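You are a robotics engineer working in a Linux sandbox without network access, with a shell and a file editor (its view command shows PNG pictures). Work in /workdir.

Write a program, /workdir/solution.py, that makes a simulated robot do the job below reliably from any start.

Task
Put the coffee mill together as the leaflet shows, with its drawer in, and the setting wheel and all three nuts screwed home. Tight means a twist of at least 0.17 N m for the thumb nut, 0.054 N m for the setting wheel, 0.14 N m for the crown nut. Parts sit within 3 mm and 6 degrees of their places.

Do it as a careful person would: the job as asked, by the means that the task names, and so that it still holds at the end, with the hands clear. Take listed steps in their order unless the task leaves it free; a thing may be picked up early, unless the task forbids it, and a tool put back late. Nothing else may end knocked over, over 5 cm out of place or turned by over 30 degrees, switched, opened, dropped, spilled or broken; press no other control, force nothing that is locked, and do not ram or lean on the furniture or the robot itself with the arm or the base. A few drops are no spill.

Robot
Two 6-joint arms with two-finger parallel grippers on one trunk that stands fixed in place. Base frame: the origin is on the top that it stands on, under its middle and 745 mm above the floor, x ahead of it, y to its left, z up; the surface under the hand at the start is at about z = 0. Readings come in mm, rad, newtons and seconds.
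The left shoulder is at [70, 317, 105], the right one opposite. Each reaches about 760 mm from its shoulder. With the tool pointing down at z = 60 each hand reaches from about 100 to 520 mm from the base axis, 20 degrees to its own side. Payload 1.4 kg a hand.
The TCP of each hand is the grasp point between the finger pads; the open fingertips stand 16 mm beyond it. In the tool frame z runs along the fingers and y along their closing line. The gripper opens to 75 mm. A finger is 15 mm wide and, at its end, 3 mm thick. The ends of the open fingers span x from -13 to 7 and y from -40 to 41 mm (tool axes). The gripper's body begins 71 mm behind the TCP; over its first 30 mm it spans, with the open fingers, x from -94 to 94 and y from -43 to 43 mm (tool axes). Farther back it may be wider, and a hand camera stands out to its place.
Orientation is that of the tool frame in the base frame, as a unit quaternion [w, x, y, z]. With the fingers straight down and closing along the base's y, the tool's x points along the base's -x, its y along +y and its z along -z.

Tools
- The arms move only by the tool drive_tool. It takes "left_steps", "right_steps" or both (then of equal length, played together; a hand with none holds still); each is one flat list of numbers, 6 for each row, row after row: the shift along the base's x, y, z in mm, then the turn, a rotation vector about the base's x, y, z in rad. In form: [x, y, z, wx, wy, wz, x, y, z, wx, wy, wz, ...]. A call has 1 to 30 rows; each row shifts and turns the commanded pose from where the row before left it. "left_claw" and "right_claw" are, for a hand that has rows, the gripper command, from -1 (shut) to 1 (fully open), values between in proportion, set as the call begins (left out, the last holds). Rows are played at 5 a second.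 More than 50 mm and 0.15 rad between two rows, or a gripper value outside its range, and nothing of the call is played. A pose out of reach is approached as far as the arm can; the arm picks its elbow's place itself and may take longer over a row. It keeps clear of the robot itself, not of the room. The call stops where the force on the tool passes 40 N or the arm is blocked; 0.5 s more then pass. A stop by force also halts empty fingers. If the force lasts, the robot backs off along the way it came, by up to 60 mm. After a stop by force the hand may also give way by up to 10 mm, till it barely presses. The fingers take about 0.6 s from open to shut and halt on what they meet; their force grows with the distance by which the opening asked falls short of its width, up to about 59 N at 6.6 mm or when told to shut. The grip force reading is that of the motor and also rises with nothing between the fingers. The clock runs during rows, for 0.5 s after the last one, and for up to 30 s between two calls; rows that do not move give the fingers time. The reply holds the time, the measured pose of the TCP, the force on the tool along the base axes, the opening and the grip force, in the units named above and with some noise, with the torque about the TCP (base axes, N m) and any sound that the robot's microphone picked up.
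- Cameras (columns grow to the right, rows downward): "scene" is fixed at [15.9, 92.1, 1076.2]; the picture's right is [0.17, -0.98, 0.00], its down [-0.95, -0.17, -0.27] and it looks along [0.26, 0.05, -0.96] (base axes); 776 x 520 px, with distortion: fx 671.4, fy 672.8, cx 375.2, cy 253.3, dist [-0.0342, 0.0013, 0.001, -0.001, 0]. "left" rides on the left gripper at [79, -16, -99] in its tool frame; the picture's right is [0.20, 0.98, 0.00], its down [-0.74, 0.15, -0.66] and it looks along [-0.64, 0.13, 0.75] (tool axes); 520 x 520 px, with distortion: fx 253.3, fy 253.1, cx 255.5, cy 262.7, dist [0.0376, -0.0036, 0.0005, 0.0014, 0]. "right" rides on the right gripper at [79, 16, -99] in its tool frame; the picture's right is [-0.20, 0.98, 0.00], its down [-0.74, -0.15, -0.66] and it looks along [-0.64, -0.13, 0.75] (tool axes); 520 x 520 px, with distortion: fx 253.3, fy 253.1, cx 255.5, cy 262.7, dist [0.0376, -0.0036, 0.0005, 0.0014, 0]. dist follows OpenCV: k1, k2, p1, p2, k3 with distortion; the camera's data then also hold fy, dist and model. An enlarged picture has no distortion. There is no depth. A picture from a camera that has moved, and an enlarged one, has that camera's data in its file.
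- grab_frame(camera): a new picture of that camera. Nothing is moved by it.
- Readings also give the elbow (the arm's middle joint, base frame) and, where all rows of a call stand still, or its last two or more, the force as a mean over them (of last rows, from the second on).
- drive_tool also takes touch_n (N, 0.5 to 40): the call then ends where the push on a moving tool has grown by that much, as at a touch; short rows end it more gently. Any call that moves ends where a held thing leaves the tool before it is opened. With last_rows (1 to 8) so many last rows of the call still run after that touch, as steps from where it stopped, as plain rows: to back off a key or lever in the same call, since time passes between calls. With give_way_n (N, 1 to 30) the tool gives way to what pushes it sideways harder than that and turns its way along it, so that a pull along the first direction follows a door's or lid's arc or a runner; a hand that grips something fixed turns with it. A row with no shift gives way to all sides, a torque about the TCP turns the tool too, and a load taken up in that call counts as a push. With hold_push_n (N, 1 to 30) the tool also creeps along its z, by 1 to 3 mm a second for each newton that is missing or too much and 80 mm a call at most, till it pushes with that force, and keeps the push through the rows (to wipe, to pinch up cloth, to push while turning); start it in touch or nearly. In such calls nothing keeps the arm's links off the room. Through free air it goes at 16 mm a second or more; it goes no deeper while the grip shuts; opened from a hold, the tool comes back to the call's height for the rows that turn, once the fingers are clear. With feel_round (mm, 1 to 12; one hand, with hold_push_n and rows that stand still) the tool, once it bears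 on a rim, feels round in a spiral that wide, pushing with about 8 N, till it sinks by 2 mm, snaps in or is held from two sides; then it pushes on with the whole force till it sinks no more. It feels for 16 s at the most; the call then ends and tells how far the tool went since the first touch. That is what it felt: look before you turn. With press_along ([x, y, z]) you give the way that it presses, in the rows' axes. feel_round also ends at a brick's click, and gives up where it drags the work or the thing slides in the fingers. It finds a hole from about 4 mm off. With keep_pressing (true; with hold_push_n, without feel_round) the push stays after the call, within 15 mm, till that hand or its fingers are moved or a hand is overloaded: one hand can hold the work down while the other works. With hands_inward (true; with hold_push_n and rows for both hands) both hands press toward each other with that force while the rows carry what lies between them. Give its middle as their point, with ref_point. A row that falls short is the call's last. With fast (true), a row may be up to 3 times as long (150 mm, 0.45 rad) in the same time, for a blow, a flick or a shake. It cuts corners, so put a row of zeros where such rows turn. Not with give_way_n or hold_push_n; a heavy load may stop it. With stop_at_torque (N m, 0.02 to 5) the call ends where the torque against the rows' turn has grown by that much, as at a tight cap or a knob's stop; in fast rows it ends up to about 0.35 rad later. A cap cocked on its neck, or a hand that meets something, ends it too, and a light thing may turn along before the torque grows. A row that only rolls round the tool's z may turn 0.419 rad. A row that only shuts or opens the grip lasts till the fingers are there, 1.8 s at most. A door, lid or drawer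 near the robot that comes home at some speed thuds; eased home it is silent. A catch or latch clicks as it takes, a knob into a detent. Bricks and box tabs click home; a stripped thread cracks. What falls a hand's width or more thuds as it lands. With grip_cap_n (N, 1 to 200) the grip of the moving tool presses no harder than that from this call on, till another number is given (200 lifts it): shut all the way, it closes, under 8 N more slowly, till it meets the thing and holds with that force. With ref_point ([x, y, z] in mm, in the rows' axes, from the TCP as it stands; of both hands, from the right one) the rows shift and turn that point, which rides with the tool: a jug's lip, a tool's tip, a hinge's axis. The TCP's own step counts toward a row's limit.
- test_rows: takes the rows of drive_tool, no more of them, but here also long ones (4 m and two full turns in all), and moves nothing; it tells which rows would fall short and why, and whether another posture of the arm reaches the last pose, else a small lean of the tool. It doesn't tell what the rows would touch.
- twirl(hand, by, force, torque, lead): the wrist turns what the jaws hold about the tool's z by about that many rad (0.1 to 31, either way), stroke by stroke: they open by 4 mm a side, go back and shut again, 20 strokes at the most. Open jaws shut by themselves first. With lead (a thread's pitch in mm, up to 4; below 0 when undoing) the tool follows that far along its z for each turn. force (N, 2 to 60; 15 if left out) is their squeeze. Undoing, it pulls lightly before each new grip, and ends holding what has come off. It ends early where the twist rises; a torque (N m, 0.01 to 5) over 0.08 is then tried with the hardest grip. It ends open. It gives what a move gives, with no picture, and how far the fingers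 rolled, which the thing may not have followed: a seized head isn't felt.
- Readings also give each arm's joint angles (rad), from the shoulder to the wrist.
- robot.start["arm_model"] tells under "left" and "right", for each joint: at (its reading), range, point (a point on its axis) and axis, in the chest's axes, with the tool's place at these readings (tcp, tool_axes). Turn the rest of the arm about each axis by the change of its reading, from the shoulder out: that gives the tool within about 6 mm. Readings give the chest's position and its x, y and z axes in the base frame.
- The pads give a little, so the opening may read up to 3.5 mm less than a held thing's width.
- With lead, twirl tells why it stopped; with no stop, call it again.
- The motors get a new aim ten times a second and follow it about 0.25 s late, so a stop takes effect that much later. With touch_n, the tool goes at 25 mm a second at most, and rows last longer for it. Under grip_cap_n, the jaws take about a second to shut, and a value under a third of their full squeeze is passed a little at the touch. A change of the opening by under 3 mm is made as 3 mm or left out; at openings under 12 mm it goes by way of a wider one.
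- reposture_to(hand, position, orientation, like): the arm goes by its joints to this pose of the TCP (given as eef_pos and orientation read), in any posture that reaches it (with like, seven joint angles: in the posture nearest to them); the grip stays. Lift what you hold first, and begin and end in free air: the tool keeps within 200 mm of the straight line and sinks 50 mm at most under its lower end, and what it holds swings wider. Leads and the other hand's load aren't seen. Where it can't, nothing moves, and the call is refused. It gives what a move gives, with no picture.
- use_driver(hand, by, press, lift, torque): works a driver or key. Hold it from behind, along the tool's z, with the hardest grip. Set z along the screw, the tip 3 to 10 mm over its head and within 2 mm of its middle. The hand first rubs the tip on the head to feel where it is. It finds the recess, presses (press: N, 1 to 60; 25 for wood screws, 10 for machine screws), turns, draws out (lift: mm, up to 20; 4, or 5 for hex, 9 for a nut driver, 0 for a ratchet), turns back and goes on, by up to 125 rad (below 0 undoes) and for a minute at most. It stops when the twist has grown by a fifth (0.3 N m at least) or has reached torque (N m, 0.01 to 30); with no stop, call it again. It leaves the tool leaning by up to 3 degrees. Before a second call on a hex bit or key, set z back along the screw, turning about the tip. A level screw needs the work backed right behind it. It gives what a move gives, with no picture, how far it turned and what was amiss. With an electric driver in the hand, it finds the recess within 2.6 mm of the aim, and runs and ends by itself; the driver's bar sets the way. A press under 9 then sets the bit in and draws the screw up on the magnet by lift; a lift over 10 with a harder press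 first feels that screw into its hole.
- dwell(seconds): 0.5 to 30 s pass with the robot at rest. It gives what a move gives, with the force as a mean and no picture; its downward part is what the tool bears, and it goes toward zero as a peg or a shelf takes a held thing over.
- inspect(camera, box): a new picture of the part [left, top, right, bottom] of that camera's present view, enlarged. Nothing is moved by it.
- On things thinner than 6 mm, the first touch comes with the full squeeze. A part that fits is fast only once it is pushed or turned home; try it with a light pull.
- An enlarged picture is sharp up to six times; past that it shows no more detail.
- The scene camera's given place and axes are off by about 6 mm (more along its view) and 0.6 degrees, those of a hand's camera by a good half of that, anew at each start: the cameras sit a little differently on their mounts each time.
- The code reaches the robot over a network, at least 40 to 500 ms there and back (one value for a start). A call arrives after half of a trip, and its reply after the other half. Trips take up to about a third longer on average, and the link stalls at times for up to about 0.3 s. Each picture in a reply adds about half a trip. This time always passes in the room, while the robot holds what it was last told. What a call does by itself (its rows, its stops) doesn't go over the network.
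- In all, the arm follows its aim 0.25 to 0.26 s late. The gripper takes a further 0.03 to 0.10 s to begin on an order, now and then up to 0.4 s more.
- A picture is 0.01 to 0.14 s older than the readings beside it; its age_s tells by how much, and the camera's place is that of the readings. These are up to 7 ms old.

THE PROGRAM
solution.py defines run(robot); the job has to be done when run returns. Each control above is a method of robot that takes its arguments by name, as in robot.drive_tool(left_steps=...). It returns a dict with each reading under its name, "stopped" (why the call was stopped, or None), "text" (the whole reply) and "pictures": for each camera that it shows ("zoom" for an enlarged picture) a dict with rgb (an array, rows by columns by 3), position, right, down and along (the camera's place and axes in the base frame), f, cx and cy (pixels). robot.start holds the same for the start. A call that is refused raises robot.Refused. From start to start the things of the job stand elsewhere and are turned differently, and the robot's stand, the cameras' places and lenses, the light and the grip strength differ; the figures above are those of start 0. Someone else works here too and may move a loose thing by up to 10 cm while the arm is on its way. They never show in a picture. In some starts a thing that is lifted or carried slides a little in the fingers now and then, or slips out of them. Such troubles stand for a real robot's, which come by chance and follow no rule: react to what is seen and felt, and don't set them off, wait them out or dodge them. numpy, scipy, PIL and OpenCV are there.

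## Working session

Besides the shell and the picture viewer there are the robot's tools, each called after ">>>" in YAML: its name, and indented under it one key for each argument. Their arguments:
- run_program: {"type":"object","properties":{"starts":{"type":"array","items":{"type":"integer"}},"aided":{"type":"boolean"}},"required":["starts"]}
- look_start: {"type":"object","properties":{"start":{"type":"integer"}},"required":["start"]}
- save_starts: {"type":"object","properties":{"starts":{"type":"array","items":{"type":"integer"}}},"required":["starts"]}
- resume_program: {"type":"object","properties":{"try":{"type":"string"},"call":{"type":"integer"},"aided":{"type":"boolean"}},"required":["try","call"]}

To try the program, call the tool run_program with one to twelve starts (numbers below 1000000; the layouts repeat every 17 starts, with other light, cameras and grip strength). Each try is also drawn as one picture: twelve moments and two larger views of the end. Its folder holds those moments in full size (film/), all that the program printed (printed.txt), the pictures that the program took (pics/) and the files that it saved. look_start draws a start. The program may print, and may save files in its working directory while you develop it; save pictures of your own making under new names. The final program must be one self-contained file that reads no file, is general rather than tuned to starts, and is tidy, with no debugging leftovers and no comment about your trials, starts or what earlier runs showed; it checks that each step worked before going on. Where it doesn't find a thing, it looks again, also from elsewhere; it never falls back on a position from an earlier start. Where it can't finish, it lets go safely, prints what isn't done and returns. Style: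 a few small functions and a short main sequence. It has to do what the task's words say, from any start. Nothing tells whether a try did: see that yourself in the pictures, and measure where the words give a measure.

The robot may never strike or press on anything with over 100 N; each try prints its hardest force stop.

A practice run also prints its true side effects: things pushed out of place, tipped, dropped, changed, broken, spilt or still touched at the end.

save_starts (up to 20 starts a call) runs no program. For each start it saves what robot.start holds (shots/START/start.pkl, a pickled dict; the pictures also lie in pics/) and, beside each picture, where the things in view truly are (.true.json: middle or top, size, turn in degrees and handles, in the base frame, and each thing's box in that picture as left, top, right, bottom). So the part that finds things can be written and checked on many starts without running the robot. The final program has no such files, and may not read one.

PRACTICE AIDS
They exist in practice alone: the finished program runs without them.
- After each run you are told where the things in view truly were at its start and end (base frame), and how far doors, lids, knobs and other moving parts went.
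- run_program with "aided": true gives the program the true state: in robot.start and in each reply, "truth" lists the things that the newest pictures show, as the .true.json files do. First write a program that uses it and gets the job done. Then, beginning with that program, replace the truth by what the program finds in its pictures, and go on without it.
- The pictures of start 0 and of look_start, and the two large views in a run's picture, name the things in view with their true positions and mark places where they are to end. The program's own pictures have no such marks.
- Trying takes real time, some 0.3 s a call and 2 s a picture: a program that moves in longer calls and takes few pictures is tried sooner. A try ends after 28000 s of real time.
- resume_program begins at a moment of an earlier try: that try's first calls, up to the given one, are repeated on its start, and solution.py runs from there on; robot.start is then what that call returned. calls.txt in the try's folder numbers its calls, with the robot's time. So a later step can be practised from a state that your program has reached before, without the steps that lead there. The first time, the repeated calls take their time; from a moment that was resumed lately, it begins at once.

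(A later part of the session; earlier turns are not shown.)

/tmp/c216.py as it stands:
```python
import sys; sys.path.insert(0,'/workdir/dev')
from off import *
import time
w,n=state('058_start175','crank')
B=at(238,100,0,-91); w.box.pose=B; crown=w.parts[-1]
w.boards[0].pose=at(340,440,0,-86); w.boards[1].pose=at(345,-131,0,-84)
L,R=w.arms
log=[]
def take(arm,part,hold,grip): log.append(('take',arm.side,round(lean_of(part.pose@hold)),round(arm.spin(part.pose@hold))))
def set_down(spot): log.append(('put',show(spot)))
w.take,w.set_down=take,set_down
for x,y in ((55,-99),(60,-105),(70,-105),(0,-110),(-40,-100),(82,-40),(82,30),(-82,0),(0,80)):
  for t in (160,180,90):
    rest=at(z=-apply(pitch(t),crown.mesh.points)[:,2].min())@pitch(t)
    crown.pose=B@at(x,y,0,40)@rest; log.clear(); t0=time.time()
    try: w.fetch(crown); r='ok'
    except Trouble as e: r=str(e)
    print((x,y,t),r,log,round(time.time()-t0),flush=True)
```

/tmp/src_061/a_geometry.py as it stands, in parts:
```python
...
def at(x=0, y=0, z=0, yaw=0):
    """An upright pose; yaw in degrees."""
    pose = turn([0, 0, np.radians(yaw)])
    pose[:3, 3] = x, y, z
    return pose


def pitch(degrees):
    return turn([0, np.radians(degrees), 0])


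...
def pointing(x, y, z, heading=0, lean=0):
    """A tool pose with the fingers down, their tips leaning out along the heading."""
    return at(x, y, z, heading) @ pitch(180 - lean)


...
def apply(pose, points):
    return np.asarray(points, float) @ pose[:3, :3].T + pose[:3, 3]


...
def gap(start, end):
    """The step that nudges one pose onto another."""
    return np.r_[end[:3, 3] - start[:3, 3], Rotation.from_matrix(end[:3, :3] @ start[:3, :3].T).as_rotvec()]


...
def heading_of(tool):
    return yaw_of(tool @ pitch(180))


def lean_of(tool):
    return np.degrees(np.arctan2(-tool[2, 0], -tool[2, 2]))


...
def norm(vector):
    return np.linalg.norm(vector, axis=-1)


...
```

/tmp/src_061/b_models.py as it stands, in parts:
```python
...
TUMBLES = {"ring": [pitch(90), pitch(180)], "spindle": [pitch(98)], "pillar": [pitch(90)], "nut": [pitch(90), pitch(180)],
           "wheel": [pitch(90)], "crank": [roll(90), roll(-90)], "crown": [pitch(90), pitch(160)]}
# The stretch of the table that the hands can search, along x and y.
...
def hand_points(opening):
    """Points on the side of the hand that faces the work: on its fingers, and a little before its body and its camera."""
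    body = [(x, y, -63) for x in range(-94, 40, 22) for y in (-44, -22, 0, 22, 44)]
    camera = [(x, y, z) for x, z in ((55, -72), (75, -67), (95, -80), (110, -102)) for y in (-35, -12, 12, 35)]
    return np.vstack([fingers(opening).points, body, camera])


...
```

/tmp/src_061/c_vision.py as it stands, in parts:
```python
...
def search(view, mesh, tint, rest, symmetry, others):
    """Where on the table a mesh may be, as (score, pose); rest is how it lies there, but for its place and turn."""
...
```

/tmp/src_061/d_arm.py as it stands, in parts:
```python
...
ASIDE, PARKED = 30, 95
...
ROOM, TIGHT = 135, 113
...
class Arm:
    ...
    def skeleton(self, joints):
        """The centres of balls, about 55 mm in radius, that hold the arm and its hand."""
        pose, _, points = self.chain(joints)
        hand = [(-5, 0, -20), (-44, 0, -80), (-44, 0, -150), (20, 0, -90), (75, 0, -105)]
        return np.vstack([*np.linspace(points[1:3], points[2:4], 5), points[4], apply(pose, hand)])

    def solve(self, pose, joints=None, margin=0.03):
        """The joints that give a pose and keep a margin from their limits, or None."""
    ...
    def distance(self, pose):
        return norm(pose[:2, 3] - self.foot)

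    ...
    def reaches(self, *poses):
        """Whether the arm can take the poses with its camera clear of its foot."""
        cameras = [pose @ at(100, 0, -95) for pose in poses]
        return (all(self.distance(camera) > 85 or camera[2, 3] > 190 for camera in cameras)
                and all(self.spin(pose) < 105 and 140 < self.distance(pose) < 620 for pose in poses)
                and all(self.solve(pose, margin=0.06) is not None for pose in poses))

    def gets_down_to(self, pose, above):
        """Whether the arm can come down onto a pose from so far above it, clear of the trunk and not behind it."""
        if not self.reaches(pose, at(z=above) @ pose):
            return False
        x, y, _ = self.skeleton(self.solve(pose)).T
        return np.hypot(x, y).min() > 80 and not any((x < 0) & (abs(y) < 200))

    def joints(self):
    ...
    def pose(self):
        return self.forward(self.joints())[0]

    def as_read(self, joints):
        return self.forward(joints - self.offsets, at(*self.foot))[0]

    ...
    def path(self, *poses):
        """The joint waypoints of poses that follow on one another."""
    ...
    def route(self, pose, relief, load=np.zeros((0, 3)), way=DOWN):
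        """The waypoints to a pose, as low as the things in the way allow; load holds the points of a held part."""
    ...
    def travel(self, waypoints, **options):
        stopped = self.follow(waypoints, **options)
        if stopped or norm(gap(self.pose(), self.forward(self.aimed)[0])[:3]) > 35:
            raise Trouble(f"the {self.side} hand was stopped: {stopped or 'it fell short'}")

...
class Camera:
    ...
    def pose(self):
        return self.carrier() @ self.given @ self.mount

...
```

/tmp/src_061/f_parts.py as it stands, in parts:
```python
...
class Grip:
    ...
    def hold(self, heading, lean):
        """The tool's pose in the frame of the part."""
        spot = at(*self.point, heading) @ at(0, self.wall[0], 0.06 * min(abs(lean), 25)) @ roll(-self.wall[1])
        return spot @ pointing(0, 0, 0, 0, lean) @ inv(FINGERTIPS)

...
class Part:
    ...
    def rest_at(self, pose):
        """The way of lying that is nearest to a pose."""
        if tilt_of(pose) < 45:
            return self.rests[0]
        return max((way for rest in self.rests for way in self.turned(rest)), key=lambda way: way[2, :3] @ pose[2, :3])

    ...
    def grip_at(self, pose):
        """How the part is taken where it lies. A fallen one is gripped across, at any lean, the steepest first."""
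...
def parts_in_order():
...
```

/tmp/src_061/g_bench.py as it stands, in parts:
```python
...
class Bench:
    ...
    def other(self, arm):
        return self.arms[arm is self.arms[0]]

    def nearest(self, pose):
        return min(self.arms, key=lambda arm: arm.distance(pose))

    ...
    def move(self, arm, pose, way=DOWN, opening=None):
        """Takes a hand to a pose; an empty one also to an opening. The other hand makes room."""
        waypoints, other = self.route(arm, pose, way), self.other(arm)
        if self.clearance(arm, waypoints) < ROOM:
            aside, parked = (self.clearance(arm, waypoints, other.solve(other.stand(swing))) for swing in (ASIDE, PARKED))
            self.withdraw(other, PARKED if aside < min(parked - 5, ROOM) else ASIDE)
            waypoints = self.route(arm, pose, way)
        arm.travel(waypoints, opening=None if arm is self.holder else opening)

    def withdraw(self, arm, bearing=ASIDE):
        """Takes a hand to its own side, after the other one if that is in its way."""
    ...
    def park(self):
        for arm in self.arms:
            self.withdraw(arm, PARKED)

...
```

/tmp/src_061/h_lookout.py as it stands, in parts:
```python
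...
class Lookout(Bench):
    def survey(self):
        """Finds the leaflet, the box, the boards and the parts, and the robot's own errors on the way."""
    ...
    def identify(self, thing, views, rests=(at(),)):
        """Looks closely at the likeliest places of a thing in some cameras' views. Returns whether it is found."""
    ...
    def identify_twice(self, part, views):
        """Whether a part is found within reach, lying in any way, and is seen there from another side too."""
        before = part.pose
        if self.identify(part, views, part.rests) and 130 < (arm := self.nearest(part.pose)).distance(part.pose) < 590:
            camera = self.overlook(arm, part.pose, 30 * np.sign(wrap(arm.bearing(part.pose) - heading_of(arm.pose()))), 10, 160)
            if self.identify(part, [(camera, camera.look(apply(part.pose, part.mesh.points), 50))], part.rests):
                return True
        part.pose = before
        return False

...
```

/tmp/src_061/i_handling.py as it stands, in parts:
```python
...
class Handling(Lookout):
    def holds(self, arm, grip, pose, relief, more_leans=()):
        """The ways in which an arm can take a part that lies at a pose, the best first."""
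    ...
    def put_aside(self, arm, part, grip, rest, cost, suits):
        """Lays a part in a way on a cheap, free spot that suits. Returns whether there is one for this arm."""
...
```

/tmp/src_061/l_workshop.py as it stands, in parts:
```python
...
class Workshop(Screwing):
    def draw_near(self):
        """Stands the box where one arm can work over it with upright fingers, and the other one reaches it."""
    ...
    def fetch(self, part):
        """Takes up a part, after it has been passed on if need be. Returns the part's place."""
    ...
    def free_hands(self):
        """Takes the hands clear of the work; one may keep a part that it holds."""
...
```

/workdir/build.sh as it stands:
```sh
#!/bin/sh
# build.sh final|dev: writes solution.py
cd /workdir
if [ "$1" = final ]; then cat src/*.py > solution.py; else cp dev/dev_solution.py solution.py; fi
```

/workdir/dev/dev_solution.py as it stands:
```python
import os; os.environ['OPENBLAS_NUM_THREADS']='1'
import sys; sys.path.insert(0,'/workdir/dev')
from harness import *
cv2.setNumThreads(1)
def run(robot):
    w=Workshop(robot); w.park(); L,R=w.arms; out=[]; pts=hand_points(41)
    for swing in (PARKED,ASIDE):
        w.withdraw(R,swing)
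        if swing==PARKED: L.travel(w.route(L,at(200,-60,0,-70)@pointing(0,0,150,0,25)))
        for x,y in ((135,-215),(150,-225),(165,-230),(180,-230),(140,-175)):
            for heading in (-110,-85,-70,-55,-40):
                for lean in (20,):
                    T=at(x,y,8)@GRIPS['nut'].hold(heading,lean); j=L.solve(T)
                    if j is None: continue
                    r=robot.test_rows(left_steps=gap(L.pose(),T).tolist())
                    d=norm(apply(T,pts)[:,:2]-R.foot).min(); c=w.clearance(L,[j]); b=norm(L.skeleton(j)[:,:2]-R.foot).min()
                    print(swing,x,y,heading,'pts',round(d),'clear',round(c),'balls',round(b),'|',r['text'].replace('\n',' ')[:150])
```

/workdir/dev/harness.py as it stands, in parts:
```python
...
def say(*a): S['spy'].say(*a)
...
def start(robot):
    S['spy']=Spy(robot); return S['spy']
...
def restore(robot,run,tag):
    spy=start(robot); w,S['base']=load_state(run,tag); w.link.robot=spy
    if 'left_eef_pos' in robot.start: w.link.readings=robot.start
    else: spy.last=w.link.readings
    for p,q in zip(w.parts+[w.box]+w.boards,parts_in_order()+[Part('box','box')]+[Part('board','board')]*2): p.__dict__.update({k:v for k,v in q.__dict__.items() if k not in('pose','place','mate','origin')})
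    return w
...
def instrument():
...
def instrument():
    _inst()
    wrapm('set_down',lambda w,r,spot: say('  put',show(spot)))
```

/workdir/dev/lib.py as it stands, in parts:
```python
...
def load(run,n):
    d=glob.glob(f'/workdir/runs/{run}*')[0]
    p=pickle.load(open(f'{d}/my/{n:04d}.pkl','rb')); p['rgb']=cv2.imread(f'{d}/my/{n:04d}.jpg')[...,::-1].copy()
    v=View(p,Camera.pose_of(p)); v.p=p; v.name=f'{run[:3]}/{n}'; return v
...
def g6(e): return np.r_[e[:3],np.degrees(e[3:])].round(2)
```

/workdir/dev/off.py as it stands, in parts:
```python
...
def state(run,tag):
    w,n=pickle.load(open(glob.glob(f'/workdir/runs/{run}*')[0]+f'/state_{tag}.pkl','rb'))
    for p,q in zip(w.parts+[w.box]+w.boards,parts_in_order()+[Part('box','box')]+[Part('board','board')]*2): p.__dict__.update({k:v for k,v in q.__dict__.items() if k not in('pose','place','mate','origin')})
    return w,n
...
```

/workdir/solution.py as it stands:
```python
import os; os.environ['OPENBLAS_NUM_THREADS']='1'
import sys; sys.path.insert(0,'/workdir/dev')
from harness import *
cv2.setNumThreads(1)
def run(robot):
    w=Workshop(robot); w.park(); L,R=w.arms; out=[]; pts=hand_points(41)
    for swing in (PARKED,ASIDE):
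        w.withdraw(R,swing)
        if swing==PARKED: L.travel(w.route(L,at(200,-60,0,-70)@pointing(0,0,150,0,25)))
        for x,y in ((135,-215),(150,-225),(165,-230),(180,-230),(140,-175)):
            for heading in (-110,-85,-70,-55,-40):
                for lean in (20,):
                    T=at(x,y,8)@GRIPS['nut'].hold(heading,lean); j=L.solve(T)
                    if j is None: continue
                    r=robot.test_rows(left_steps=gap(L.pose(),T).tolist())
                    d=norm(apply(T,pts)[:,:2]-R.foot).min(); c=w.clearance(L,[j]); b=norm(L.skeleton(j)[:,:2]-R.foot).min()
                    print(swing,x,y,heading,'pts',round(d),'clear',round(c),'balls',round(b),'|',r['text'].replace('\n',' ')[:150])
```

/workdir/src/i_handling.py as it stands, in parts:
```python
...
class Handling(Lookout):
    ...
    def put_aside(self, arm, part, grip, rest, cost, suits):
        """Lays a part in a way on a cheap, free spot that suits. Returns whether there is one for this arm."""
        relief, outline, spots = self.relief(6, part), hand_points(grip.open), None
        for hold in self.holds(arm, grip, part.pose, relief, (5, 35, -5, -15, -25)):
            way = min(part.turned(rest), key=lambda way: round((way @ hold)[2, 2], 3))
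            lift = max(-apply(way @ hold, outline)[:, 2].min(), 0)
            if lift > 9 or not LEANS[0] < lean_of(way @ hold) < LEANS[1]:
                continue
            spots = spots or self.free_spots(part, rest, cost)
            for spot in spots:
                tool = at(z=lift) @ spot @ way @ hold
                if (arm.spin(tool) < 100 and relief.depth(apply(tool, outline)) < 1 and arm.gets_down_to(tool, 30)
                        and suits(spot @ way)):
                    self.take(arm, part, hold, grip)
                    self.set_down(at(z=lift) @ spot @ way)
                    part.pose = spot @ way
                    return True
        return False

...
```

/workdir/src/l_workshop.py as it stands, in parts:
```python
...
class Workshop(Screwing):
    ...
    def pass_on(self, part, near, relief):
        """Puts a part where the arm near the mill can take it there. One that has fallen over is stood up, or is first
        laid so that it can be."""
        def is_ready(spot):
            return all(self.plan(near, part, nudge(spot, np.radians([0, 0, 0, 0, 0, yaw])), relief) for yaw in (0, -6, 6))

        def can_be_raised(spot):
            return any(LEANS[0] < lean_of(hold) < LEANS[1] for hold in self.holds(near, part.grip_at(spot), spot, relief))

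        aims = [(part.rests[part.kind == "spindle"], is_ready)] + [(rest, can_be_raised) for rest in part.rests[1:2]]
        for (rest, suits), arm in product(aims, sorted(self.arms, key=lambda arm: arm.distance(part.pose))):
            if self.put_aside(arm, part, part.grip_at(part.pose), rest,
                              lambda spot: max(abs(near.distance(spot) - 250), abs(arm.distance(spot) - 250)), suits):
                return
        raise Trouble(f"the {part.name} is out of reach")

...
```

>>> run_program:
  starts: [214]
  aided: true

```text
start 214: the program ran to its end; ended at 32 s after 56 calls; force stops 0; side effects: none; picture: runs/063_start214/film.png
truly, at the start (base frame, mm): mill box middle [219.0, 204.0, 69.0], turned -73.0 degrees; grounds drawer middle [189.0, 539.0, 29.0], turned -93.0 degrees; burr seat middle [188.0, 404.0, 21.0], turned -3.0 degrees; burr ring middle [324.0, 465.0, 18.0], turned -93.0 degrees; burr spindle middle [325.0, 389.0, 64.0], turned -93.0 degrees; bean hopper middle [335.0, -199.0, 24.0], turned -88.0 degrees; brass pillar middle [335.0, 566.0, 33.0], turned -93.0 degrees; brass pillar middle [332.0, 521.0, 33.0], turned -93.0 degrees; bearing bridge middle [302.0, -110.0, 19.0], turned 2.0 degrees; thrust washer middle [167.0, -114.0, 18.0], turned -88.0 degrees; mill crank middle [239.0, -49.0, 34.0], turned 2.0 degrees; thumb nut middle [154.0, -175.0, 14.0], turned -88.0 degrees; thumb nut middle [156.0, -230.0, 14.0], turned -88.0 degrees; setting wheel middle [219.0, -167.0, 13.0], turned -88.0 degrees; crown nut middle [221.0, -227.0, 17.0], turned -88.0 degrees; burr board middle [250.0, 473.0, 11.0], turned -93.0 degrees
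truly, at the end (base frame, mm): mill box middle [219.0, 204.0, 69.0], turned -73.0 degrees; grounds drawer middle [189.0, 539.0, 29.0], turned -93.0 degrees; burr seat middle [188.0, 404.0, 21.0], turned -3.0 degrees; burr ring middle [324.0, 465.0, 18.0], turned -93.0 degrees; burr spindle middle [325.0, 389.0, 64.0], turned -93.0 degrees; bean hopper middle [335.0, -199.0, 24.0], turned -88.0 degrees; brass pillar middle [335.0, 566.0, 33.0], turned -93.0 degrees; brass pillar middle [332.0, 521.0, 33.0], turned -93.0 degrees; thrust washer middle [167.0, -114.0, 18.0], turned -88.0 degrees; mill crank middle [239.0, -49.0, 34.0], turned 2.0 degrees; thumb nut middle [154.0, -175.0, 14.0], turned -88.0 degrees; thumb nut middle [156.0, -230.0, 14.0], turned -88.0 degrees; setting wheel middle [219.0, -167.0, 13.0], turned -88.0 degrees; crown nut middle [221.0, -227.0, 17.0], turned -88.0 degrees; crank board middle [253.0, -136.0, 8.0], turned -88.0 degrees; leaflet middle [515.0, 180.0, 133.0], turned -90.0 degrees
 row 1 (row 1: the arm would meet the robot's body; short by 24.0 mm and 0.07 rad; no clear posture reaches the last pose f
30 150 -225 -110 pts 40 clear 102 balls 107 | left hand would fall short: row 1 (row 1: the arm would meet the other arm; short by 14.0 mm and 0.052 rad; no clear posture reaches the last pose fro
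30 150 -225 -85 pts 52 clear 105 balls 110 | left hand would fall short: row 1 (row 1: the arm would meet the other arm; short by 26.0 mm and 0.035 rad; no clear posture reaches the last pose fro
30 150 -225 -70 pts 66 clear 107 balls 105 | left hand would fall short: row 1 (row 1: the arm would meet the other arm; short by 19.0 mm and 0.0 rad; no clear posture reaches the last pose from 
30 150 -225 -55 pts 73 clear 108 balls 100 | left hand would fall short: row 1 (row 1: the arm would meet the robot's body; short by 10.0 mm and 0.017 rad; no clear posture reaches the last pose 
30 150 -225 -40 pts 71 clear 102 balls 95 | left hand would fall short: row 1 (row 1: the arm would meet the other arm; short by 9.0 mm and 0.017 rad; no clear posture reaches the last pose from
30 165 -230 -110 pts 48 clear 109 balls 117 | left hand would fall short: row 1 (row 1: the arm would meet the other arm; short by 16.0 mm and 0.052 rad; no clear posture reaches the last pose fro
30 165 -230 -85 pts 67 clear 112 balls 121 | left hand would fall short: row 1 (row 1: the arm would meet the other arm; short by 16.0 mm and 0.017 rad; no clear posture reaches the last pose fro
30 165 -230 -70 pts 79 clear 115 balls 117 | every row is in reach
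30 165 -230 -55 pts 82 clear 118 balls 112 | every row is in reach
30 165 -230 -40 pts 77 clear 113 balls 107 | every row is in reach
30 180 -230 -110 pts 61 clear 121 balls 130 | left hand would fall short: row 1 (row 1: the arm would meet the other arm; short by 9.0 mm and 0.035 rad; no clear posture reaches the last pose from
30 180 -230 -85 pts 82 clear 124 balls 134 | every row is in reach
30 180 -230 -70 pts 93 clear 122 balls 132 | every row is in reach
30 180 -230 -55 pts 95 clear 120 balls 127 | every row is in reach
30 180 -230 -40 pts 87 clear 117 balls 122 | every row is in reach
30 140 -175 -110 pts 81 clear 138 balls 137 | every row is in reach
30 140 -175 -85 pts 70 clear 139 balls 136 | every row is in reach
30 140 -175 -70 pts 78 clear 136 balls 132 | every row is in reach
30 140 -175 -55 pts 93 clear 131 balls 127 | every row is in reach
30 140 -175 -40 pts 103 clear 126 balls 122 | every row is in reach
```

```bash
cd /workdir && ./build.sh final; sed -E 's/left hand would fall short: row 1 \(row 1: the arm would meet//; s/; no clear.*//; s/; another.*//' runs/063_start214/printed.txt | cut -c1-110; grep -n "second thumb\|first thumb\|took" runs/058_start180*/out.txt 2>/dev/null | head; ls runs | grep -E "start(10|27|112|129|146|163|180|197|14|116|133|150|167|184)$"; python - <<'EOF'
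import glob,json
for p in sorted(glob.glob('/workdir/shots/*/pics/*scene.true.json'))[:40]:
    T=json.load(open(p)); T=T if isinstance(T,list) else T.get('things',T)
    print(p.split('/')[3],[(t['name'][:5],[round(v) for v in t['centre'][:2]]) for t in T if 'centre' in t and t['name'] in('thumb nut','crown nut','thrust washer','grounds drawer','burr seat') and min(((t['centre'][0]-60)**2+(abs(t['centre'][1])-300)**2)**.5,999)<190])
EOF
```

```text
95 135 -215 -110 pts 41 clear 102 balls 102 |  the robot's body; short by 19.0 mm and 0.07 rad
95 135 -215 -85 pts 40 clear 96 balls 103 |  the robot's body; short by 23.0 mm and 0.035 rad
95 135 -215 -70 pts 56 clear 91 balls 98 |  the robot's body; short by 22.0 mm and 0.0 rad
95 135 -215 -55 pts 66 clear 87 balls 93 |  the robot's body; short by 25.0 mm and 0.035 rad
95 135 -215 -40 pts 69 clear 82 balls 88 |  the robot's body; short by 24.0 mm and 0.07 rad
95 150 -225 -110 pts 40 clear 112 balls 107 |  the robot's body; short by 4.0 mm and 0.017 rad
95 150 -225 -85 pts 52 clear 105 balls 110 | every row is in reach
95 150 -225 -70 pts 66 clear 100 balls 105 |  the robot's body; short by 9.0 mm and 0.0 rad
95 150 -225 -55 pts 73 clear 95 balls 100 |  the robot's body; short by 8.0 mm and 0.017 rad
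95 150 -225 -40 pts 71 clear 91 balls 95 | every row is in reach
95 165 -230 -110 pts 48 clear 125 balls 117 | every row is in reach
95 165 -230 -85 pts 67 clear 118 balls 121 | every row is in reach
95 165 -230 -70 pts 79 clear 113 balls 117 | every row is in reach
95 165 -230 -55 pts 82 clear 108 balls 112 | every row is in reach
95 165 -230 -40 pts 77 clear 104 balls 107 | every row is in reach
95 180 -230 -110 pts 61 clear 140 balls 130 | every row is in reach
95 180 -230 -85 pts 82 clear 133 balls 134 | every row is in reach
95 180 -230 -70 pts 93 clear 128 balls 132 | every row is in reach
95 180 -230 -55 pts 95 clear 123 balls 127 | every row is in reach
95 180 -230 -40 pts 87 clear 119 balls 122 | every row is in reach
95 140 -175 -110 pts 81 clear 131 balls 137 | every row is in reach
95 140 -175 -85 pts 70 clear 126 balls 136 | every row is in reach
95 140 -175 -70 pts 78 clear 122 balls 132 | every row is in reach
95 140 -175 -55 pts 93 clear 118 balls 127 | every row is in reach
95 140 -175 -40 pts 103 clear 113 balls 122 | every row is in reach
30 135 -215 -110 pts 41 clear 100 balls 102 |  the robot's body; short by 19.0 mm and 0.07 rad
30 135 -215 -85 pts 40 clear 103 balls 103 |  the robot's body; short by 24.0 mm and 0.035 rad
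30 135 -215 -70 pts 56 clear 105 balls 98 |  the robot's body; short by 25.0 mm and 0.017 rad
30 135 -215 -55 pts 66 clear 101 balls 93 |  the robot's body; short by 25.0 mm and 0.035 rad
30 135 -215 -40 pts 69 clear 96 balls 88 |  the robot's body; short by 24.0 mm and 0.07 rad
30 150 -225 -110 pts 40 clear 102 balls 107 |  the other arm; short by 14.0 mm and 0.052 rad
30 150 -225 -85 pts 52 clear 105 balls 110 |  the other arm; short by 26.0 mm and 0.035 rad
30 150 -225 -70 pts 66 clear 107 balls 105 |  the other arm; short by 19.0 mm and 0.0 rad
30 150 -225 -55 pts 73 clear 108 balls 100 |  the robot's body; short by 10.0 mm and 0.017 rad
30 150 -225 -40 pts 71 clear 102 balls 95 |  the other arm; short by 9.0 mm and 0.017 rad
30 165 -230 -110 pts 48 clear 109 balls 117 |  the other arm; short by 16.0 mm and 0.052 rad
30 165 -230 -85 pts 67 clear 112 balls 121 |  the other arm; short by 16.0 mm and 0.017 rad
30 165 -230 -70 pts 79 clear 115 balls 117 | every row is in reach
30 165 -230 -55 pts 82 clear 118 balls 112 | every row is in reach
30 165 -230 -40 pts 77 clear 113 balls 107 | every row is in reach
30 180 -230 -110 pts 61 clear 121 balls 130 |  the other arm; short by 9.0 mm and 0.035 rad
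30 180 -230 -85 pts 82 clear 124 balls 134 | every row is in reach
30 180 -230 -70 pts 93 clear 122 balls 132 | every row is in reach
30 180 -230 -55 pts 95 clear 120 balls 127 | every row is in reach
30 180 -230 -40 pts 87 clear 117 balls 122 | every row is in reach
30 140 -175 -110 pts 81 clear 138 balls 137 | every row is in reach
30 140 -175 -85 pts 70 clear 139 balls 136 | every row is in reach
30 140 -175 -70 pts 78 clear 136 balls 132 | every row is in reach
30 140 -175 -55 pts 93 clear 131 balls 127 | every row is in reach
30 140 -175 -40 pts 103 clear 126 balls 122 | every row is in reach
008_start10
044_start112
046_start129
046_start133
047_start129
047_start133
051_start146
053_start150
054_start163
057_start167
057_start180
058_start184
059_start197
060_start197
0 []
1 []
10 [('burr ', [188, 404]), ('thumb', [154, -175]), ('thumb', [156, -230]), ('crown', [221, -227])]
11 [('groun', [244, 302]), ('thrus', [224, -314]), ('thumb', [209, -374])]
12 []
13 []
14 [('burr ', [197, 401]), ('thumb', [148, -180])]
15 []
16 []
2 []
3 []
4 []
5 []
6 []
7 []
8 []
9 []
```

```bash
cd /workdir && cat > dev/dev_solution.py <<'EOF'
import os; os.environ['OPENBLAS_NUM_THREADS']='1'
import sys; sys.path.insert(0,'/workdir/dev')
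from harness import *
cv2.setNumThreads(1)
def run(robot):
    w=Workshop(robot); w.park(); L,R=w.arms; out=[]; pts=hand_points(41)
    for swing in (PARKED,ASIDE):
        w.withdraw(R,swing)
        if swing==PARKED: L.travel(w.route(L,at(200,-60,0,-70)@pointing(0,0,150,0,25)))
        for x,y in ((135,-230),(145,-220),(145,-242),(157,-242)):
            for lean in (20,35,45):
                o=[]
                for heading in (-115,-100,-85,-70,-55):
                    T=at(x,y,8)@GRIPS['nut'].hold(heading,lean); j=L.solve(T)
                    if j is None: o.append('   none    '); continue
                    t=robot.test_rows(left_steps=gap(L.pose(),T).tolist())['text']
                    m=re.search(r'short by (\d+)',t); b=norm(L.skeleton(j)[:,:2]-R.foot).min(); d=norm(apply(T,pts)[:,:2]-R.foot).min()
                    o.append(f"b{b:3.0f} p{d:3.0f} "+(('B' if 'body' in t else 'A' if 'other arm' in t else '?')+f'{int(m[1]):<2d}' if m else 'ok '))
                print(swing,x,y,lean,' | '.join(o))
import re
EOF
./build.sh dev
```

```text
(no output)
```

>>> run_program:
  starts: [214]
  aided: true

```text
start 214: the program ran to its end; ended at 38 s after 116 calls; force stops 0; side effects: none; picture: runs/064_start214/film.png
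truly, at the start (base frame, mm): mill box middle [219.0, 204.0, 69.0], turned -73.0 degrees; grounds drawer middle [189.0, 539.0, 29.0], turned -93.0 degrees; burr seat middle [188.0, 404.0, 21.0], turned -3.0 degrees; burr ring middle [324.0, 465.0, 18.0], turned -93.0 degrees; burr spindle middle [325.0, 389.0, 64.0], turned -93.0 degrees; bean hopper middle [335.0, -199.0, 24.0], turned -88.0 degrees; brass pillar middle [335.0, 566.0, 33.0], turned -93.0 degrees; brass pillar middle [332.0, 521.0, 33.0], turned -93.0 degrees; bearing bridge middle [302.0, -110.0, 19.0], turned 2.0 degrees; thrust washer middle [167.0, -114.0, 18.0], turned -88.0 degrees; mill crank middle [239.0, -49.0, 34.0], turned 2.0 degrees; thumb nut middle [154.0, -175.0, 14.0], turned -88.0 degrees; thumb nut middle [156.0, -230.0, 14.0], turned -88.0 degrees; setting wheel middle [219.0, -167.0, 13.0], turned -88.0 degrees; crown nut middle [221.0, -227.0, 17.0], turned -88.0 degrees; burr board middle [250.0, 473.0, 11.0], turned -93.0 degrees
truly, at the end (base frame, mm): mill box middle [219.0, 204.0, 69.0], turned -73.0 degrees; grounds drawer middle [189.0, 539.0, 29.0], turned -93.0 degrees; burr seat middle [188.0, 404.0, 21.0], turned -3.0 degrees; burr ring middle [324.0, 465.0, 18.0], turned -93.0 degrees; burr spindle middle [325.0, 389.0, 64.0], turned -93.0 degrees; bean hopper middle [335.0, -199.0, 24.0], turned -88.0 degrees; brass pillar middle [335.0, 566.0, 33.0], turned -93.0 degrees; brass pillar middle [332.0, 521.0, 33.0], turned -93.0 degrees; thrust washer middle [167.0, -114.0, 18.0], turned -88.0 degrees; mill crank middle [239.0, -49.0, 34.0], turned 2.0 degrees; thumb nut middle [154.0, -175.0, 14.0], turned -88.0 degrees; thumb nut middle [156.0, -230.0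, 14.0], turned -88.0 degrees; setting wheel middle [219.0, -167.0, 13.0], turned -88.0 degrees; crown nut middle [221.0, -227.0, 17.0], turned -88.0 degrees; crank board middle [253.0, -136.0, 8.0], turned -88.0 degrees; leaflet middle [515.0, 180.0, 133.0], turned -90.0 degrees
95 135 -230 20 b 92 p 31 B25 | b 93 p 25 B31 | b 94 p 37 B29 | b 89 p 50 B31 | b 84 p 58 B32
95 135 -230 35 b114 p 59 B17 | b113 p 49 B27 | b110 p 46 B28 | b108 p 50 B31 | b 98 p 58 B36
95 135 -230 45 b118 p 80 B10 | b117 p 69 B22 | b114 p 60 B26 | b110 p 56 B31 | b106 p 57 B37
95 145 -220 20 b106 p 44 B8  | b107 p 39 B12 | b108 p 48 B8  | b104 p 63 B13 | b 99 p 72 B15
95 145 -220 35 b128 p 72 ok  | b127 p 63 ok  | b125 p 60 B5  | b122 p 64 B14 | b112 p 71 B22
95 145 -220 45 b133 p 93 ok  | b131 p 82 ok  | b128 p 74 B4  | b124 p 70 B14 | b120 p 71 B24
95 145 -242 20    none     | b 95 p 30 A25 | b 97 p 46 B21 | b 92 p 56 B22 |    none    
95 145 -242 35 b113 p 53 B5  | b112 p 46 B8  | b109 p 48 B18 | b106 p 56 B28 | b 93 p 59 B29
95 145 -242 45 b118 p 73 ok  | b115 p 64 B4  | b112 p 57 B16 | b108 p 56 B29 | b104 p 59 B34
95 157 -242 20    none     |    none     | b108 p 58 A4  | b104 p 67 ok  |    none    
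95 157 -242 35 b123 p 61 ok  | b121 p 56 ok  | b119 p 59 ok  | b116 p 67 B11 | b100 p 69 B11
95 157 -242 45 b127 p 80 ok  | b125 p 72 ok  | b121 p 67 ok  | b117 p 67 B16 | b113 p 69 B22
30 135 -230 20 b 92 p 31 B27 | b 93 p 25 B32 | b 94 p 37 A39 | b 89 p 50 A36 | b 84 p 58 B34
30 135 -230 35 b114 p 59 B17 | b113 p 49 B27 | b110 p 46 B28 | b108 p 50 B31 | b 98 p 58 B36
30 135 -230 45 b118 p 80 B12 | b117 p 69 B24 | b114 p 60 B27 | b110 p 56 B31 | b106 p 57 B39
30 145 -220 20 b106 p 44 B8  | b107 p 39 B17 | b108 p 48 A24 | b104 p 63 A22 | b 99 p 72 B17
30 145 -220 35 b128 p 72 ok  | b127 p 63 B4  | b125 p 60 B6  | b122 p 64 B14 | b112 p 71 B22
30 145 -220 45 b133 p 93 ok  | b131 p 82 ok  | b128 p 74 B4  | b124 p 70 B14 | b120 p 71 B24
30 145 -242 20    none     | b 95 p 30 A40 | b 97 p 46 A42 | b 92 p 56 A36 |    none    
30 145 -242 35 b113 p 53 B6  | b112 p 46 B8  | b109 p 48 B21 | b106 p 56 B28 | b 93 p 59 B30
30 145 -242 45 b118 p 73 ok  | b115 p 64 B5  | b112 p 57 B18 | b108 p 56 B30 | b104 p 59 B35
30 157 -242 20    none     |    none     | b108 p 58 A32 | b104 p 67 A22 |    none    
30 157 -242 35 b123 p 61 ok  | b121 p 56 ok  | b119 p 59 A15 | b116 p 67 A15 | b100 p 69 B16
30 157 -242 45 b127 p 80 ok  | b125 p 72 ok  | b121 p 67 ok  | b117 p 67 B16 | b113 p 69 B22
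```

```bash
cd /workdir && ./build.sh final; cat runs/064_start214/printed.txt; python - <<'EOF'
import sys; sys.path.insert(0,'/workdir/dev')
from off import *
for run in ('062_start214','062_start209','062_start203','062_start216','060_start197','058_start184','058_start178'):
    w,n=state(run,'cal'); L,R=w.arms
    T=at(156,-230,8)@GRIPS['nut'].hold(-85,20); j=L.solve(T)
    print(run,g6(gap(T,L.as_read(j))).round(1),L.foot,R.foot)
EOF
grep -n "found\|NOT" runs/062_start214/out.txt | cut -c1-130 | tail -40
```

```text
95 135 -230 20 b 92 p 31 B25 | b 93 p 25 B31 | b 94 p 37 B29 | b 89 p 50 B31 | b 84 p 58 B32
95 135 -230 35 b114 p 59 B17 | b113 p 49 B27 | b110 p 46 B28 | b108 p 50 B31 | b 98 p 58 B36
95 135 -230 45 b118 p 80 B10 | b117 p 69 B22 | b114 p 60 B26 | b110 p 56 B31 | b106 p 57 B37
95 145 -220 20 b106 p 44 B8  | b107 p 39 B12 | b108 p 48 B8  | b104 p 63 B13 | b 99 p 72 B15
95 145 -220 35 b128 p 72 ok  | b127 p 63 ok  | b125 p 60 B5  | b122 p 64 B14 | b112 p 71 B22
95 145 -220 45 b133 p 93 ok  | b131 p 82 ok  | b128 p 74 B4  | b124 p 70 B14 | b120 p 71 B24
95 145 -242 20    none     | b 95 p 30 A25 | b 97 p 46 B21 | b 92 p 56 B22 |    none    
95 145 -242 35 b113 p 53 B5  | b112 p 46 B8  | b109 p 48 B18 | b106 p 56 B28 | b 93 p 59 B29
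95 145 -242 45 b118 p 73 ok  | b115 p 64 B4  | b112 p 57 B16 | b108 p 56 B29 | b104 p 59 B34
95 157 -242 20    none     |    none     | b108 p 58 A4  | b104 p 67 ok  |    none    
95 157 -242 35 b123 p 61 ok  | b121 p 56 ok  | b119 p 59 ok  | b116 p 67 B11 | b100 p 69 B11
95 157 -242 45 b127 p 80 ok  | b125 p 72 ok  | b121 p 67 ok  | b117 p 67 B16 | b113 p 69 B22
30 135 -230 20 b 92 p 31 B27 | b 93 p 25 B32 | b 94 p 37 A39 | b 89 p 50 A36 | b 84 p 58 B34
30 135 -230 35 b114 p 59 B17 | b113 p 49 B27 | b110 p 46 B28 | b108 p 50 B31 | b 98 p 58 B36
30 135 -230 45 b118 p 80 B12 | b117 p 69 B24 | b114 p 60 B27 | b110 p 56 B31 | b106 p 57 B39
30 145 -220 20 b106 p 44 B8  | b107 p 39 B17 | b108 p 48 A24 | b104 p 63 A22 | b 99 p 72 B17
30 145 -220 35 b128 p 72 ok  | b127 p 63 B4  | b125 p 60 B6  | b122 p 64 B14 | b112 p 71 B22
30 145 -220 45 b133 p 93 ok  | b131 p 82 ok  | b128 p 74 B4  | b124 p 70 B14 | b120 p 71 B24
30 145 -242 20    none     | b 95 p 30 A40 | b 97 p 46 A42 | b 92 p 56 A36 |    none    
30 145 -242 35 b113 p 53 B6  | b112 p 46 B8  | b109 p 48 B21 | b106 p 56 B28 | b 93 p 59 B30
30 145 -242 45 b118 p 73 ok  | b115 p 64 B5  | b112 p 57 B18 | b108 p 56 B30 | b104 p 59 B35
30 157 -242 20    none     |    none     | b108 p 58 A32 | b104 p 67 A22 |    none    
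30 157 -242 35 b123 p 61 ok  | b121 p 56 ok  | b119 p 59 A15 | b116 p 67 A15 | b100 p 69 B16
30 157 -242 45 b127 p 80 ok  | b125 p 72 ok  | b121 p 67 ok  | b117 p 67 B16 | b113 p 69 B22
062_start214 [-0.9 -4.8 12.6 -2.  -0.5 -2.8] [ 60.2 300. ] [  60.2 -300. ]
062_start209 [ 9.  -8.8 11.8 -2.2 -1.7 -2. ] [ 60.  300.1] [  60.  -299.9]
062_start203 [-14.2  -3.   12.7  -1.7   3.2   1.5] [ 60.  300.1] [  60.  -299.9]
062_start216 [ 3.7 -4.9  7.9 -2.4  3.2  1.5] [ 60. 300.] [  60. -300.]
060_start197 [-1.4 -3.3 12.4 -2.  -0.8 -3.8] [ 59.9 299.8] [  59.9 -300.2]
058_start184 [13.  13.3  2.2  2.1  1.7 -0.6] [ 60.  299.9] [  60.  -300.1]
058_start178 [-1.9 13.8  5.7  2.   3.1  0.2] [ 59.8 300. ] [  59.8 -300. ]
14:[97 t=194]   NOT found second thumb nut [80, 81]
15:[98 t=194]   found thrust washer [80, 81] (164.0,-116.5,16.2 yaw 91.5 tilt 0.0) [-3, -3, 0] 0
16:[99 t=194]   found setting wheel [80, 81] (215.6,-169.5,7.6 yaw 91.5 tilt 0.0) [-3, -2, 0] 0
17:[100 t=194]   found crank [80, 81] (216.2,-51.0,14.8 yaw 1.5 tilt 0.0) [-3, -1, -1] -0
18:[104 t=194]   NOT found crown nut [80, 81]
19:[112 t=255]   NOT found drawer [107, 108]
20:[112 t=255]   NOT found burr seat [107, 108]
21:[116 t=255]   NOT found burr ring [107, 108]
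22:[120 t=255]   NOT found spindle [107, 108]
23:[120 t=255]   NOT found first pillar [107, 108]
24:[120 t=255]   NOT found second pillar [107, 108]
25:[121 t=255]   found second thumb nut [107, 108] (152.2,-230.4,7.2 yaw 91.5 tilt 0.0) [-4, 0, -1] 0
26:[123 t=255]   found crown nut [107, 108] (216.6,-228.4,8.0 yaw 91.5 tilt 0.0) [-4, -1, -1] 0
27:[131 t=299]   NOT found drawer [126, 127]
28:[131 t=299]   NOT found burr seat [126, 127]
29:[135 t=299]   found burr ring [126, 127] (322.6,462.0,6.3 yaw -178.8 tilt 0.0) [-1, -3, -2] 0
30:[139 t=299]   NOT found spindle [126, 127]
31:[143 t=299]   NOT found first pillar [126, 127]
32:[147 t=299]   NOT found second pillar [126, 127]
33:[156 t=352]   NOT found drawer [152]
34:[156 t=352]   NOT found burr seat [152]
35:[160 t=352]   found spindle [152] (329.9,382.4,8.1 yaw -178.8 tilt 0.0) [5, -7, -14] 0
36:[161 t=352]   found first pillar [152] (334.0,553.4,7.9 yaw -178.8 tilt 0.0) [-1, -13, 0] 0
37:[162 t=352]   found second pillar [152] (331.4,508.1,7.9 yaw -178.8 tilt 0.0) [-1, -13, 0] 0
38:[169 t=402]   NOT found drawer [165]
39:[169 t=402]   NOT found burr seat [165]
40:[176 t=427]   NOT found drawer [171, 172]
41:[176 t=427]   NOT found burr seat [171, 172]
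42:[182 t=474]   NOT found drawer [178]
43:[182 t=474]   NOT found burr seat [178]
44:[189 t=494]   NOT found drawer [184, 185]
45:[189 t=494]   NOT found burr seat [184, 185]
46:[196 t=550]   NOT found drawer [192]
47:[196 t=550]   NOT found burr seat [192]
48:[203 t=572]   NOT found drawer [198, 199]
49:[203 t=572]   NOT found burr seat [198, 199]
50:[209 t=616]   NOT found drawer [205]
51:[209 t=616]   NOT found burr seat [205]
52:[213 t=632]   found drawer [211, 212] (153.8,534.3,-2.3 yaw -93.7 tilt 0.0) [3, -7, -11] -1
53:[214 t=632]   found burr seat [211, 212] (189.6,396.8,8.0 yaw -3.5 tilt 0.0) [2, -7, -8] -1
```

```bash
cd /workdir && cat dev/ed.py && python - <<'EOF'
import sys; sys.path.insert(0,'dev')
def sub(f,a,b):
    p='src/'+f; s=open(p).read(); assert s.count(a)==1,(f,a,s.count(a)); open(p,'w').write(s.replace(a,b))
sub('d_arm.py','''        """Whether the arm can come down onto a pose from so far above it, clear of the trunk and not behind it."""
        if not self.reaches(pose, at(z=above) @ pose):
            return False
        x, y, _ = self.skeleton(self.solve(pose)).T
        return np.hypot(x, y).min() > 80 and not any((x < 0) & (abs(y) < 200))
''','''        """Whether the arm can come down onto a pose from so far above it: clear of the trunk, not behind it, and by
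        its own readings clear of the other arm's foot."""
        if not self.reaches(pose, at(z=above) @ pose):
            return False
        joints = self.solve(pose)
        balls, other_foot = self.skeleton(joints)[:, :2], self.foot * [1, -1] + gap(self.as_read(joints), pose)[:2]
        is_behind = any((balls[:, 0] < 0) & (abs(balls[:, 1]) < 200))
        return norm(balls).min() > 80 and not is_behind and norm(balls - other_foot).min() > 122
''')
sub('g_bench.py','''            self.withdraw(other, PARKED if aside < min(parked - 5, ROOM) else ASIDE)
''','''            self.withdraw(other, PARKED if aside < min(parked - 5, ROOM) or other.distance(pose) < 150 else ASIDE)
''')
sub('h_lookout.py','''        if self.identify(part, views, part.rests) and 130 < (arm := self.nearest(part.pose)).distance(part.pose) < 590:
            camera''','''        if self.identify(part, views, part.rests) and (arms := [arm for arm in self.arms if 130 < arm.distance(part.pose) < 590]):
            arm = min(arms, key=lambda arm: arm.distance(part.pose))
            camera''')
sub('i_handling.py','(5, 35, -5, -15, -25)','(5, 35, -5, -15, -25, 45)')
sub('b_models.py','"crown": [pitch(90), pitch(160)]','"crown": [pitch(90), pitch(160), pitch(180)]')
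sub('l_workshop.py','''        laid so that it can be."""''','''        laid so that it can be, or else moved into the open as it lies."""''')
sub('l_workshop.py','''        aims = [(part.rests[part.kind == "spindle"], is_ready)] + [(rest, can_be_raised) for rest in part.rests[1:2]]
        for (rest, suits), arm in product(aims, sorted(self.arms, key=lambda arm: arm.distance(part.pose))):
            if self.put_aside(arm, part, part.grip_at(part.pose), rest,
                              lambda spot: max(abs(near.distance(spot) - 250), abs(arm.distance(spot) - 250)), suits):
                return
''','''        def can_be_turned(spot):
            return any(abs(lean_of(spot @ hold)) > 42 for hold in self.holds(near, part.grip_at(spot), spot, relief))

        def cost(spot):
            return (max(abs(near.distance(spot) - 250), abs(arm.distance(spot) - 250))
                    + 2 * max(180 - norm(gap(spot, self.box.pose)[:2]), 0))

        aims = [(part.rests[part.kind == "spindle"], is_ready), *[(rest, can_be_raised) for rest in part.rests[1:2]],
                (part.rest_at(part.pose), can_be_turned)]
        for (rest, suits), arm in product(aims, sorted(self.arms, key=lambda arm: arm.distance(part.pose))):
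            if self.put_aside(arm, part, part.grip_at(part.pose), rest, cost, suits):
                return
''')
EOF
grep -n "^def norm" -A3 src/a_geometry.py; timeout 280 python /tmp/c216.py
```

```text
def sub(f,a,b,n=1):
    f='/workdir/'+f; s=open(f).read(); assert s.count(a)>=1,(f,a); assert n!=1 or s.count(a)==1,(f,a,s.count(a)); open(f,'w').write(s.replace(a,b))
def cut(f,a,b,new):
    f='/workdir/'+f; s=open(f).read(); i=s.index(a); j=s.index(b,i) if b else len(s); open(f,'w').write(s[:i]+new+s[j:])
101:def norm(vector):
102-    return np.linalg.norm(vector, axis=-1)
103-
104-
(55, -99, 160) the crown nut is out of reach [] 0
(55, -99, 180) ok [('take', 'left', 30, 53), ('put', '(135.0,540.0,17.0 yaw 0.0 tilt 180.0)'), ('take', 'left', -40, 71), ('put', '(135.0,540.0,13.3 yaw 0.0 tilt 90.0)'), ('take', 'left', -40, 69), ('put', '(135.0,540.0,4.8 yaw 0.0 tilt 0.0)'), ('take', 'left', 20, 13)] 5
(55, -99, 90) the crown nut is out of reach [] 0
(60, -105, 160) the crown nut is out of reach [] 0
(60, -105, 180) ok [('take', 'left', 20, 54), ('put', '(135.0,540.0,17.0 yaw 0.0 tilt 180.0)'), ('take', 'left', -40, 71), ('put', '(135.0,540.0,13.3 yaw 0.0 tilt 90.0)'), ('take', 'left', -40, 69), ('put', '(135.0,540.0,4.8 yaw 0.0 tilt 0.0)'), ('take', 'left', 20, 13)] 5
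(60, -105, 90) ok [('take', 'left', 5, 23), ('put', '(135.0,540.0,11.0 yaw 0.0 tilt 90.0)'), ('take', 'left', -40, 69), ('put', '(135.0,540.0,4.8 yaw 0.0 tilt 0.0)'), ('take', 'left', 20, 13)] 2
(70, -105, 160) the crown nut is out of reach [] 0
(70, -105, 180) ok [('take', 'right', 30, 9), ('put', '(120.0,0.0,17.0 yaw 0.0 tilt 180.0)'), ('take', 'right', 45, 12), ('put', '(180.0,-210.0,15.4 yaw 30.0 tilt 90.0)'), ('take', 'right', -40, 77), ('put', '(120.0,-30.0,4.8 yaw 0.0 tilt 0.0)'), ('take', 'left', 20, 10)] 9
(70, -105, 90) ok [('take', 'right', 45, 53), ('put', '(165.0,-90.0,6.9 yaw -60.0 tilt 0.0)'), ('take', 'left', 20, 15)] 1
(0, -110, 160) the crown nut is out of reach [] 0
(0, -110, 180) ok [('take', 'left', 45, 51), ('put', '(135.0,540.0,15.4 yaw 180.0 tilt 90.0)'), ('take', 'left', -40, 99), ('put', '(135.0,540.0,4.8 yaw -150.0 tilt 0.0)'), ('take', 'left', 20, 13)] 3
(0, -110, 90) the crown nut is out of reach [] 0
(-40, -100, 160) the crown nut is out of reach [] 0
(-40, -100, 180) ok [('take', 'left', 45, 75), ('put', '(135.0,540.0,15.4 yaw -150.0 tilt 90.0)'), ('take', 'left', -40, 99), ('put', '(135.0,540.0,4.8 yaw -120.0 tilt 0.0)'), ('take', 'left', 20, 13)] 3
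(-40, -100, 90) the crown nut is out of reach [] 0
(82, -40, 160) the crown nut is out of reach [] 0
(82, -40, 180) the crown nut is out of reach [] 1
(82, -40, 90) the crown nut is out of reach [] 0
(82, 30, 160) the crown nut is out of reach [] 0
(82, 30, 180) the crown nut is out of reach [] 1
(82, 30, 90) the crown nut is out of reach [] 0
(-82, 0, 160) the crown nut is out of reach [] 0
(-82, 0, 180) the crown nut is out of reach [] 1
(-82, 0, 90) the crown nut is out of reach [] 0
(0, 80, 160) the crown nut is out of reach [] 0
(0, 80, 180) the crown nut is out of reach [] 1
(0, 80, 90) the crown nut is out of reach [] 0
```

```bash
cd /workdir && cat > /tmp/plans.py <<'EOF'
import sys; sys.path.insert(0,'/workdir/dev')
from off import *
import time
names=[p.name.replace(' ','_') for p in parts_in_order()]
def plans(w,ks,states=None):
    o=''
    for k in ks:
        if states:
            try: w,_=states(k)
            except FileNotFoundError: continue
        log=[]
        w.take=lambda arm,part,hold,grip: log.append(f'{arm.side[0]}{lean_of(part.pose@hold):.0f}/{heading_of(part.pose@hold):.0f}')
        w.set_down=lambda spot: log.append(f'->({spot[0,3]:.0f},{spot[1,3]:.0f})')
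        try: w.fetch(w.parts[k])
        except Trouble as e: log.append('FAIL '+str(e))
        if len(log)>1 or 'FAIL' in log[0]: o+=f' | {names[k]} '+' '.join(log)
        if not states: w.parts[k].pose=None; w.parts[k].place=w.parts[k].home
    return o
if sys.argv[1]=='a':
  for d in sorted(glob.glob('/workdir/runs/058_*')):
    run=os.path.basename(d); print(run,plans(None,range(1,14),lambda k:state(run,names[k-1])),flush=True)
else:
  for src in ('062_start214','060_start197','062_start209','062_start203','062_start216','058_start184','058_start178'):
    w,_=state('062_start214','cal'); v,_=state(src,'cal')
    for a,b in zip(w.arms,v.arms): a.offsets,a.base=b.offsets,b.base
    w.box.pose=at(244,92,0,-89); w.parts[0].pose=None
    print(src,plans(w,range(1,14)),flush=True)
EOF
(timeout 250 python /tmp/plans.py a > /tmp/pa.txt 2>&1 & timeout 250 python /tmp/plans.py b > /tmp/pb.txt 2>&1; wait); cat /tmp/pa.txt /tmp/pb.txt
```

```text
058_start170  | second_thumb_nut r20/31 ->(120,-45) l20/-90 | crown_nut r20/1 ->(120,-45) l20/-90
058_start171  | first_pillar l15/-4 ->(120,45) r15/90
058_start175  | crown_nut r20/30 ->(120,-15) l20/-90
058_start176  | crown_nut r20/33 ->(120,-45) l20/-90
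058_start178  | crown_nut r20/30 ->(120,-45) l20/-60
058_start179 
058_start181  | burr_seat l10/-8 ->(120,0) r10/60 | first_pillar l15/-7 ->(120,45) r15/90 | thrust_washer r-5/-16 ->(195,-510) r15/-75
058_start183  | burr_seat l10/-7 ->(120,0) r10/60 | first_pillar l15/-7 ->(120,30) r15/90
058_start184 
058_start185  | second_thumb_nut r20/28 ->(120,-15) l20/-90 | crown_nut r20/28 ->(120,-15) l20/-90
058_start186 
062_start214  | second_thumb_nut l35/-119 ->(195,510) l20/60
060_start197  | second_thumb_nut l35/-119 ->(195,510) l20/60
062_start209  | second_thumb_nut l35/-89 ->(195,510) l20/60
062_start203  | second_thumb_nut l45/-149 ->(195,510) l20/60
062_start216  | second_thumb_nut l35/-89 ->(195,510) l20/60
058_start184 
058_start178  | second_thumb_nut l35/-89 ->(195,510) l20/60
```

```bash
cd /workdir && python - <<'EOF'
import sys; sys.path.insert(0,'dev')
from ed import sub
sub('src/l_workshop.py','''                    + 2 * max(180 - norm(gap(spot, self.box.pose)[:2]), 0))''','''                    + 2 * max(180 - norm(gap(spot, self.box.pose)[:2]), 0) + 2 * max(145 - norm(spot[:2, 3]), 0))''')
EOF
timeout 100 python /tmp/plans.py a
cat > dev/dev_solution.py <<'EOF'
import os; os.environ['OPENBLAS_NUM_THREADS']='1'
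import sys; sys.path.insert(0,'/workdir/dev')
from harness import *
cv2.setNumThreads(1)
def run(robot):
    instrument()
    try:
        if 'arm_model' in robot.start and robot.start['time']<5:
            w=Workshop(start(robot)); w.survey()
        else: w=restore(robot,'062_start214','cal')
        w.draw_near()
        near=w.nearest(w.box.pose)
        for part in sorted(w.parts[5:7]+w.parts[8:10]+w.parts[13:],key=lambda p:-near.distance(p.pose))[:2]:
            try:
                say('==',part.name,round(near.distance(part.pose)))
                w.fetch(part); w.set_down(part.origin); part.pose=None
            except Trouble as t:
                say('TROUBLE',t,[f.name for f in traceback.extract_tb(t.__traceback__)[1:] if f.name!='g']); w.free_hands()
                if w.holder: w.set_down(part.origin)
    except Exception: say(traceback.format_exc())
EOF
./build.sh dev
```

```text
058_start170  | second_thumb_nut r20/31 ->(135,-60) l20/-90 | crown_nut r20/1 ->(135,-60) l20/-90
058_start171  | first_pillar l15/-4 ->(135,60) r15/90
058_start175  | crown_nut r20/30 ->(135,-30) l20/-90
058_start176  | crown_nut r20/33 ->(135,-60) l20/-90
058_start178  | crown_nut r20/30 ->(135,-60) l20/-60
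058_start179 
058_start181  | burr_seat l10/-8 ->(150,0) r10/60 | first_pillar l15/-7 ->(135,60) r15/90 | thrust_washer r-5/-16 ->(195,-510) r15/-75
058_start183  | burr_seat l10/-7 ->(150,0) r10/60 | first_pillar l15/-7 ->(135,45) r15/90
058_start184 
058_start185  | second_thumb_nut r20/28 ->(150,-45) l20/-60 | crown_nut r20/28 ->(135,-45) l20/-90
058_start186 
```

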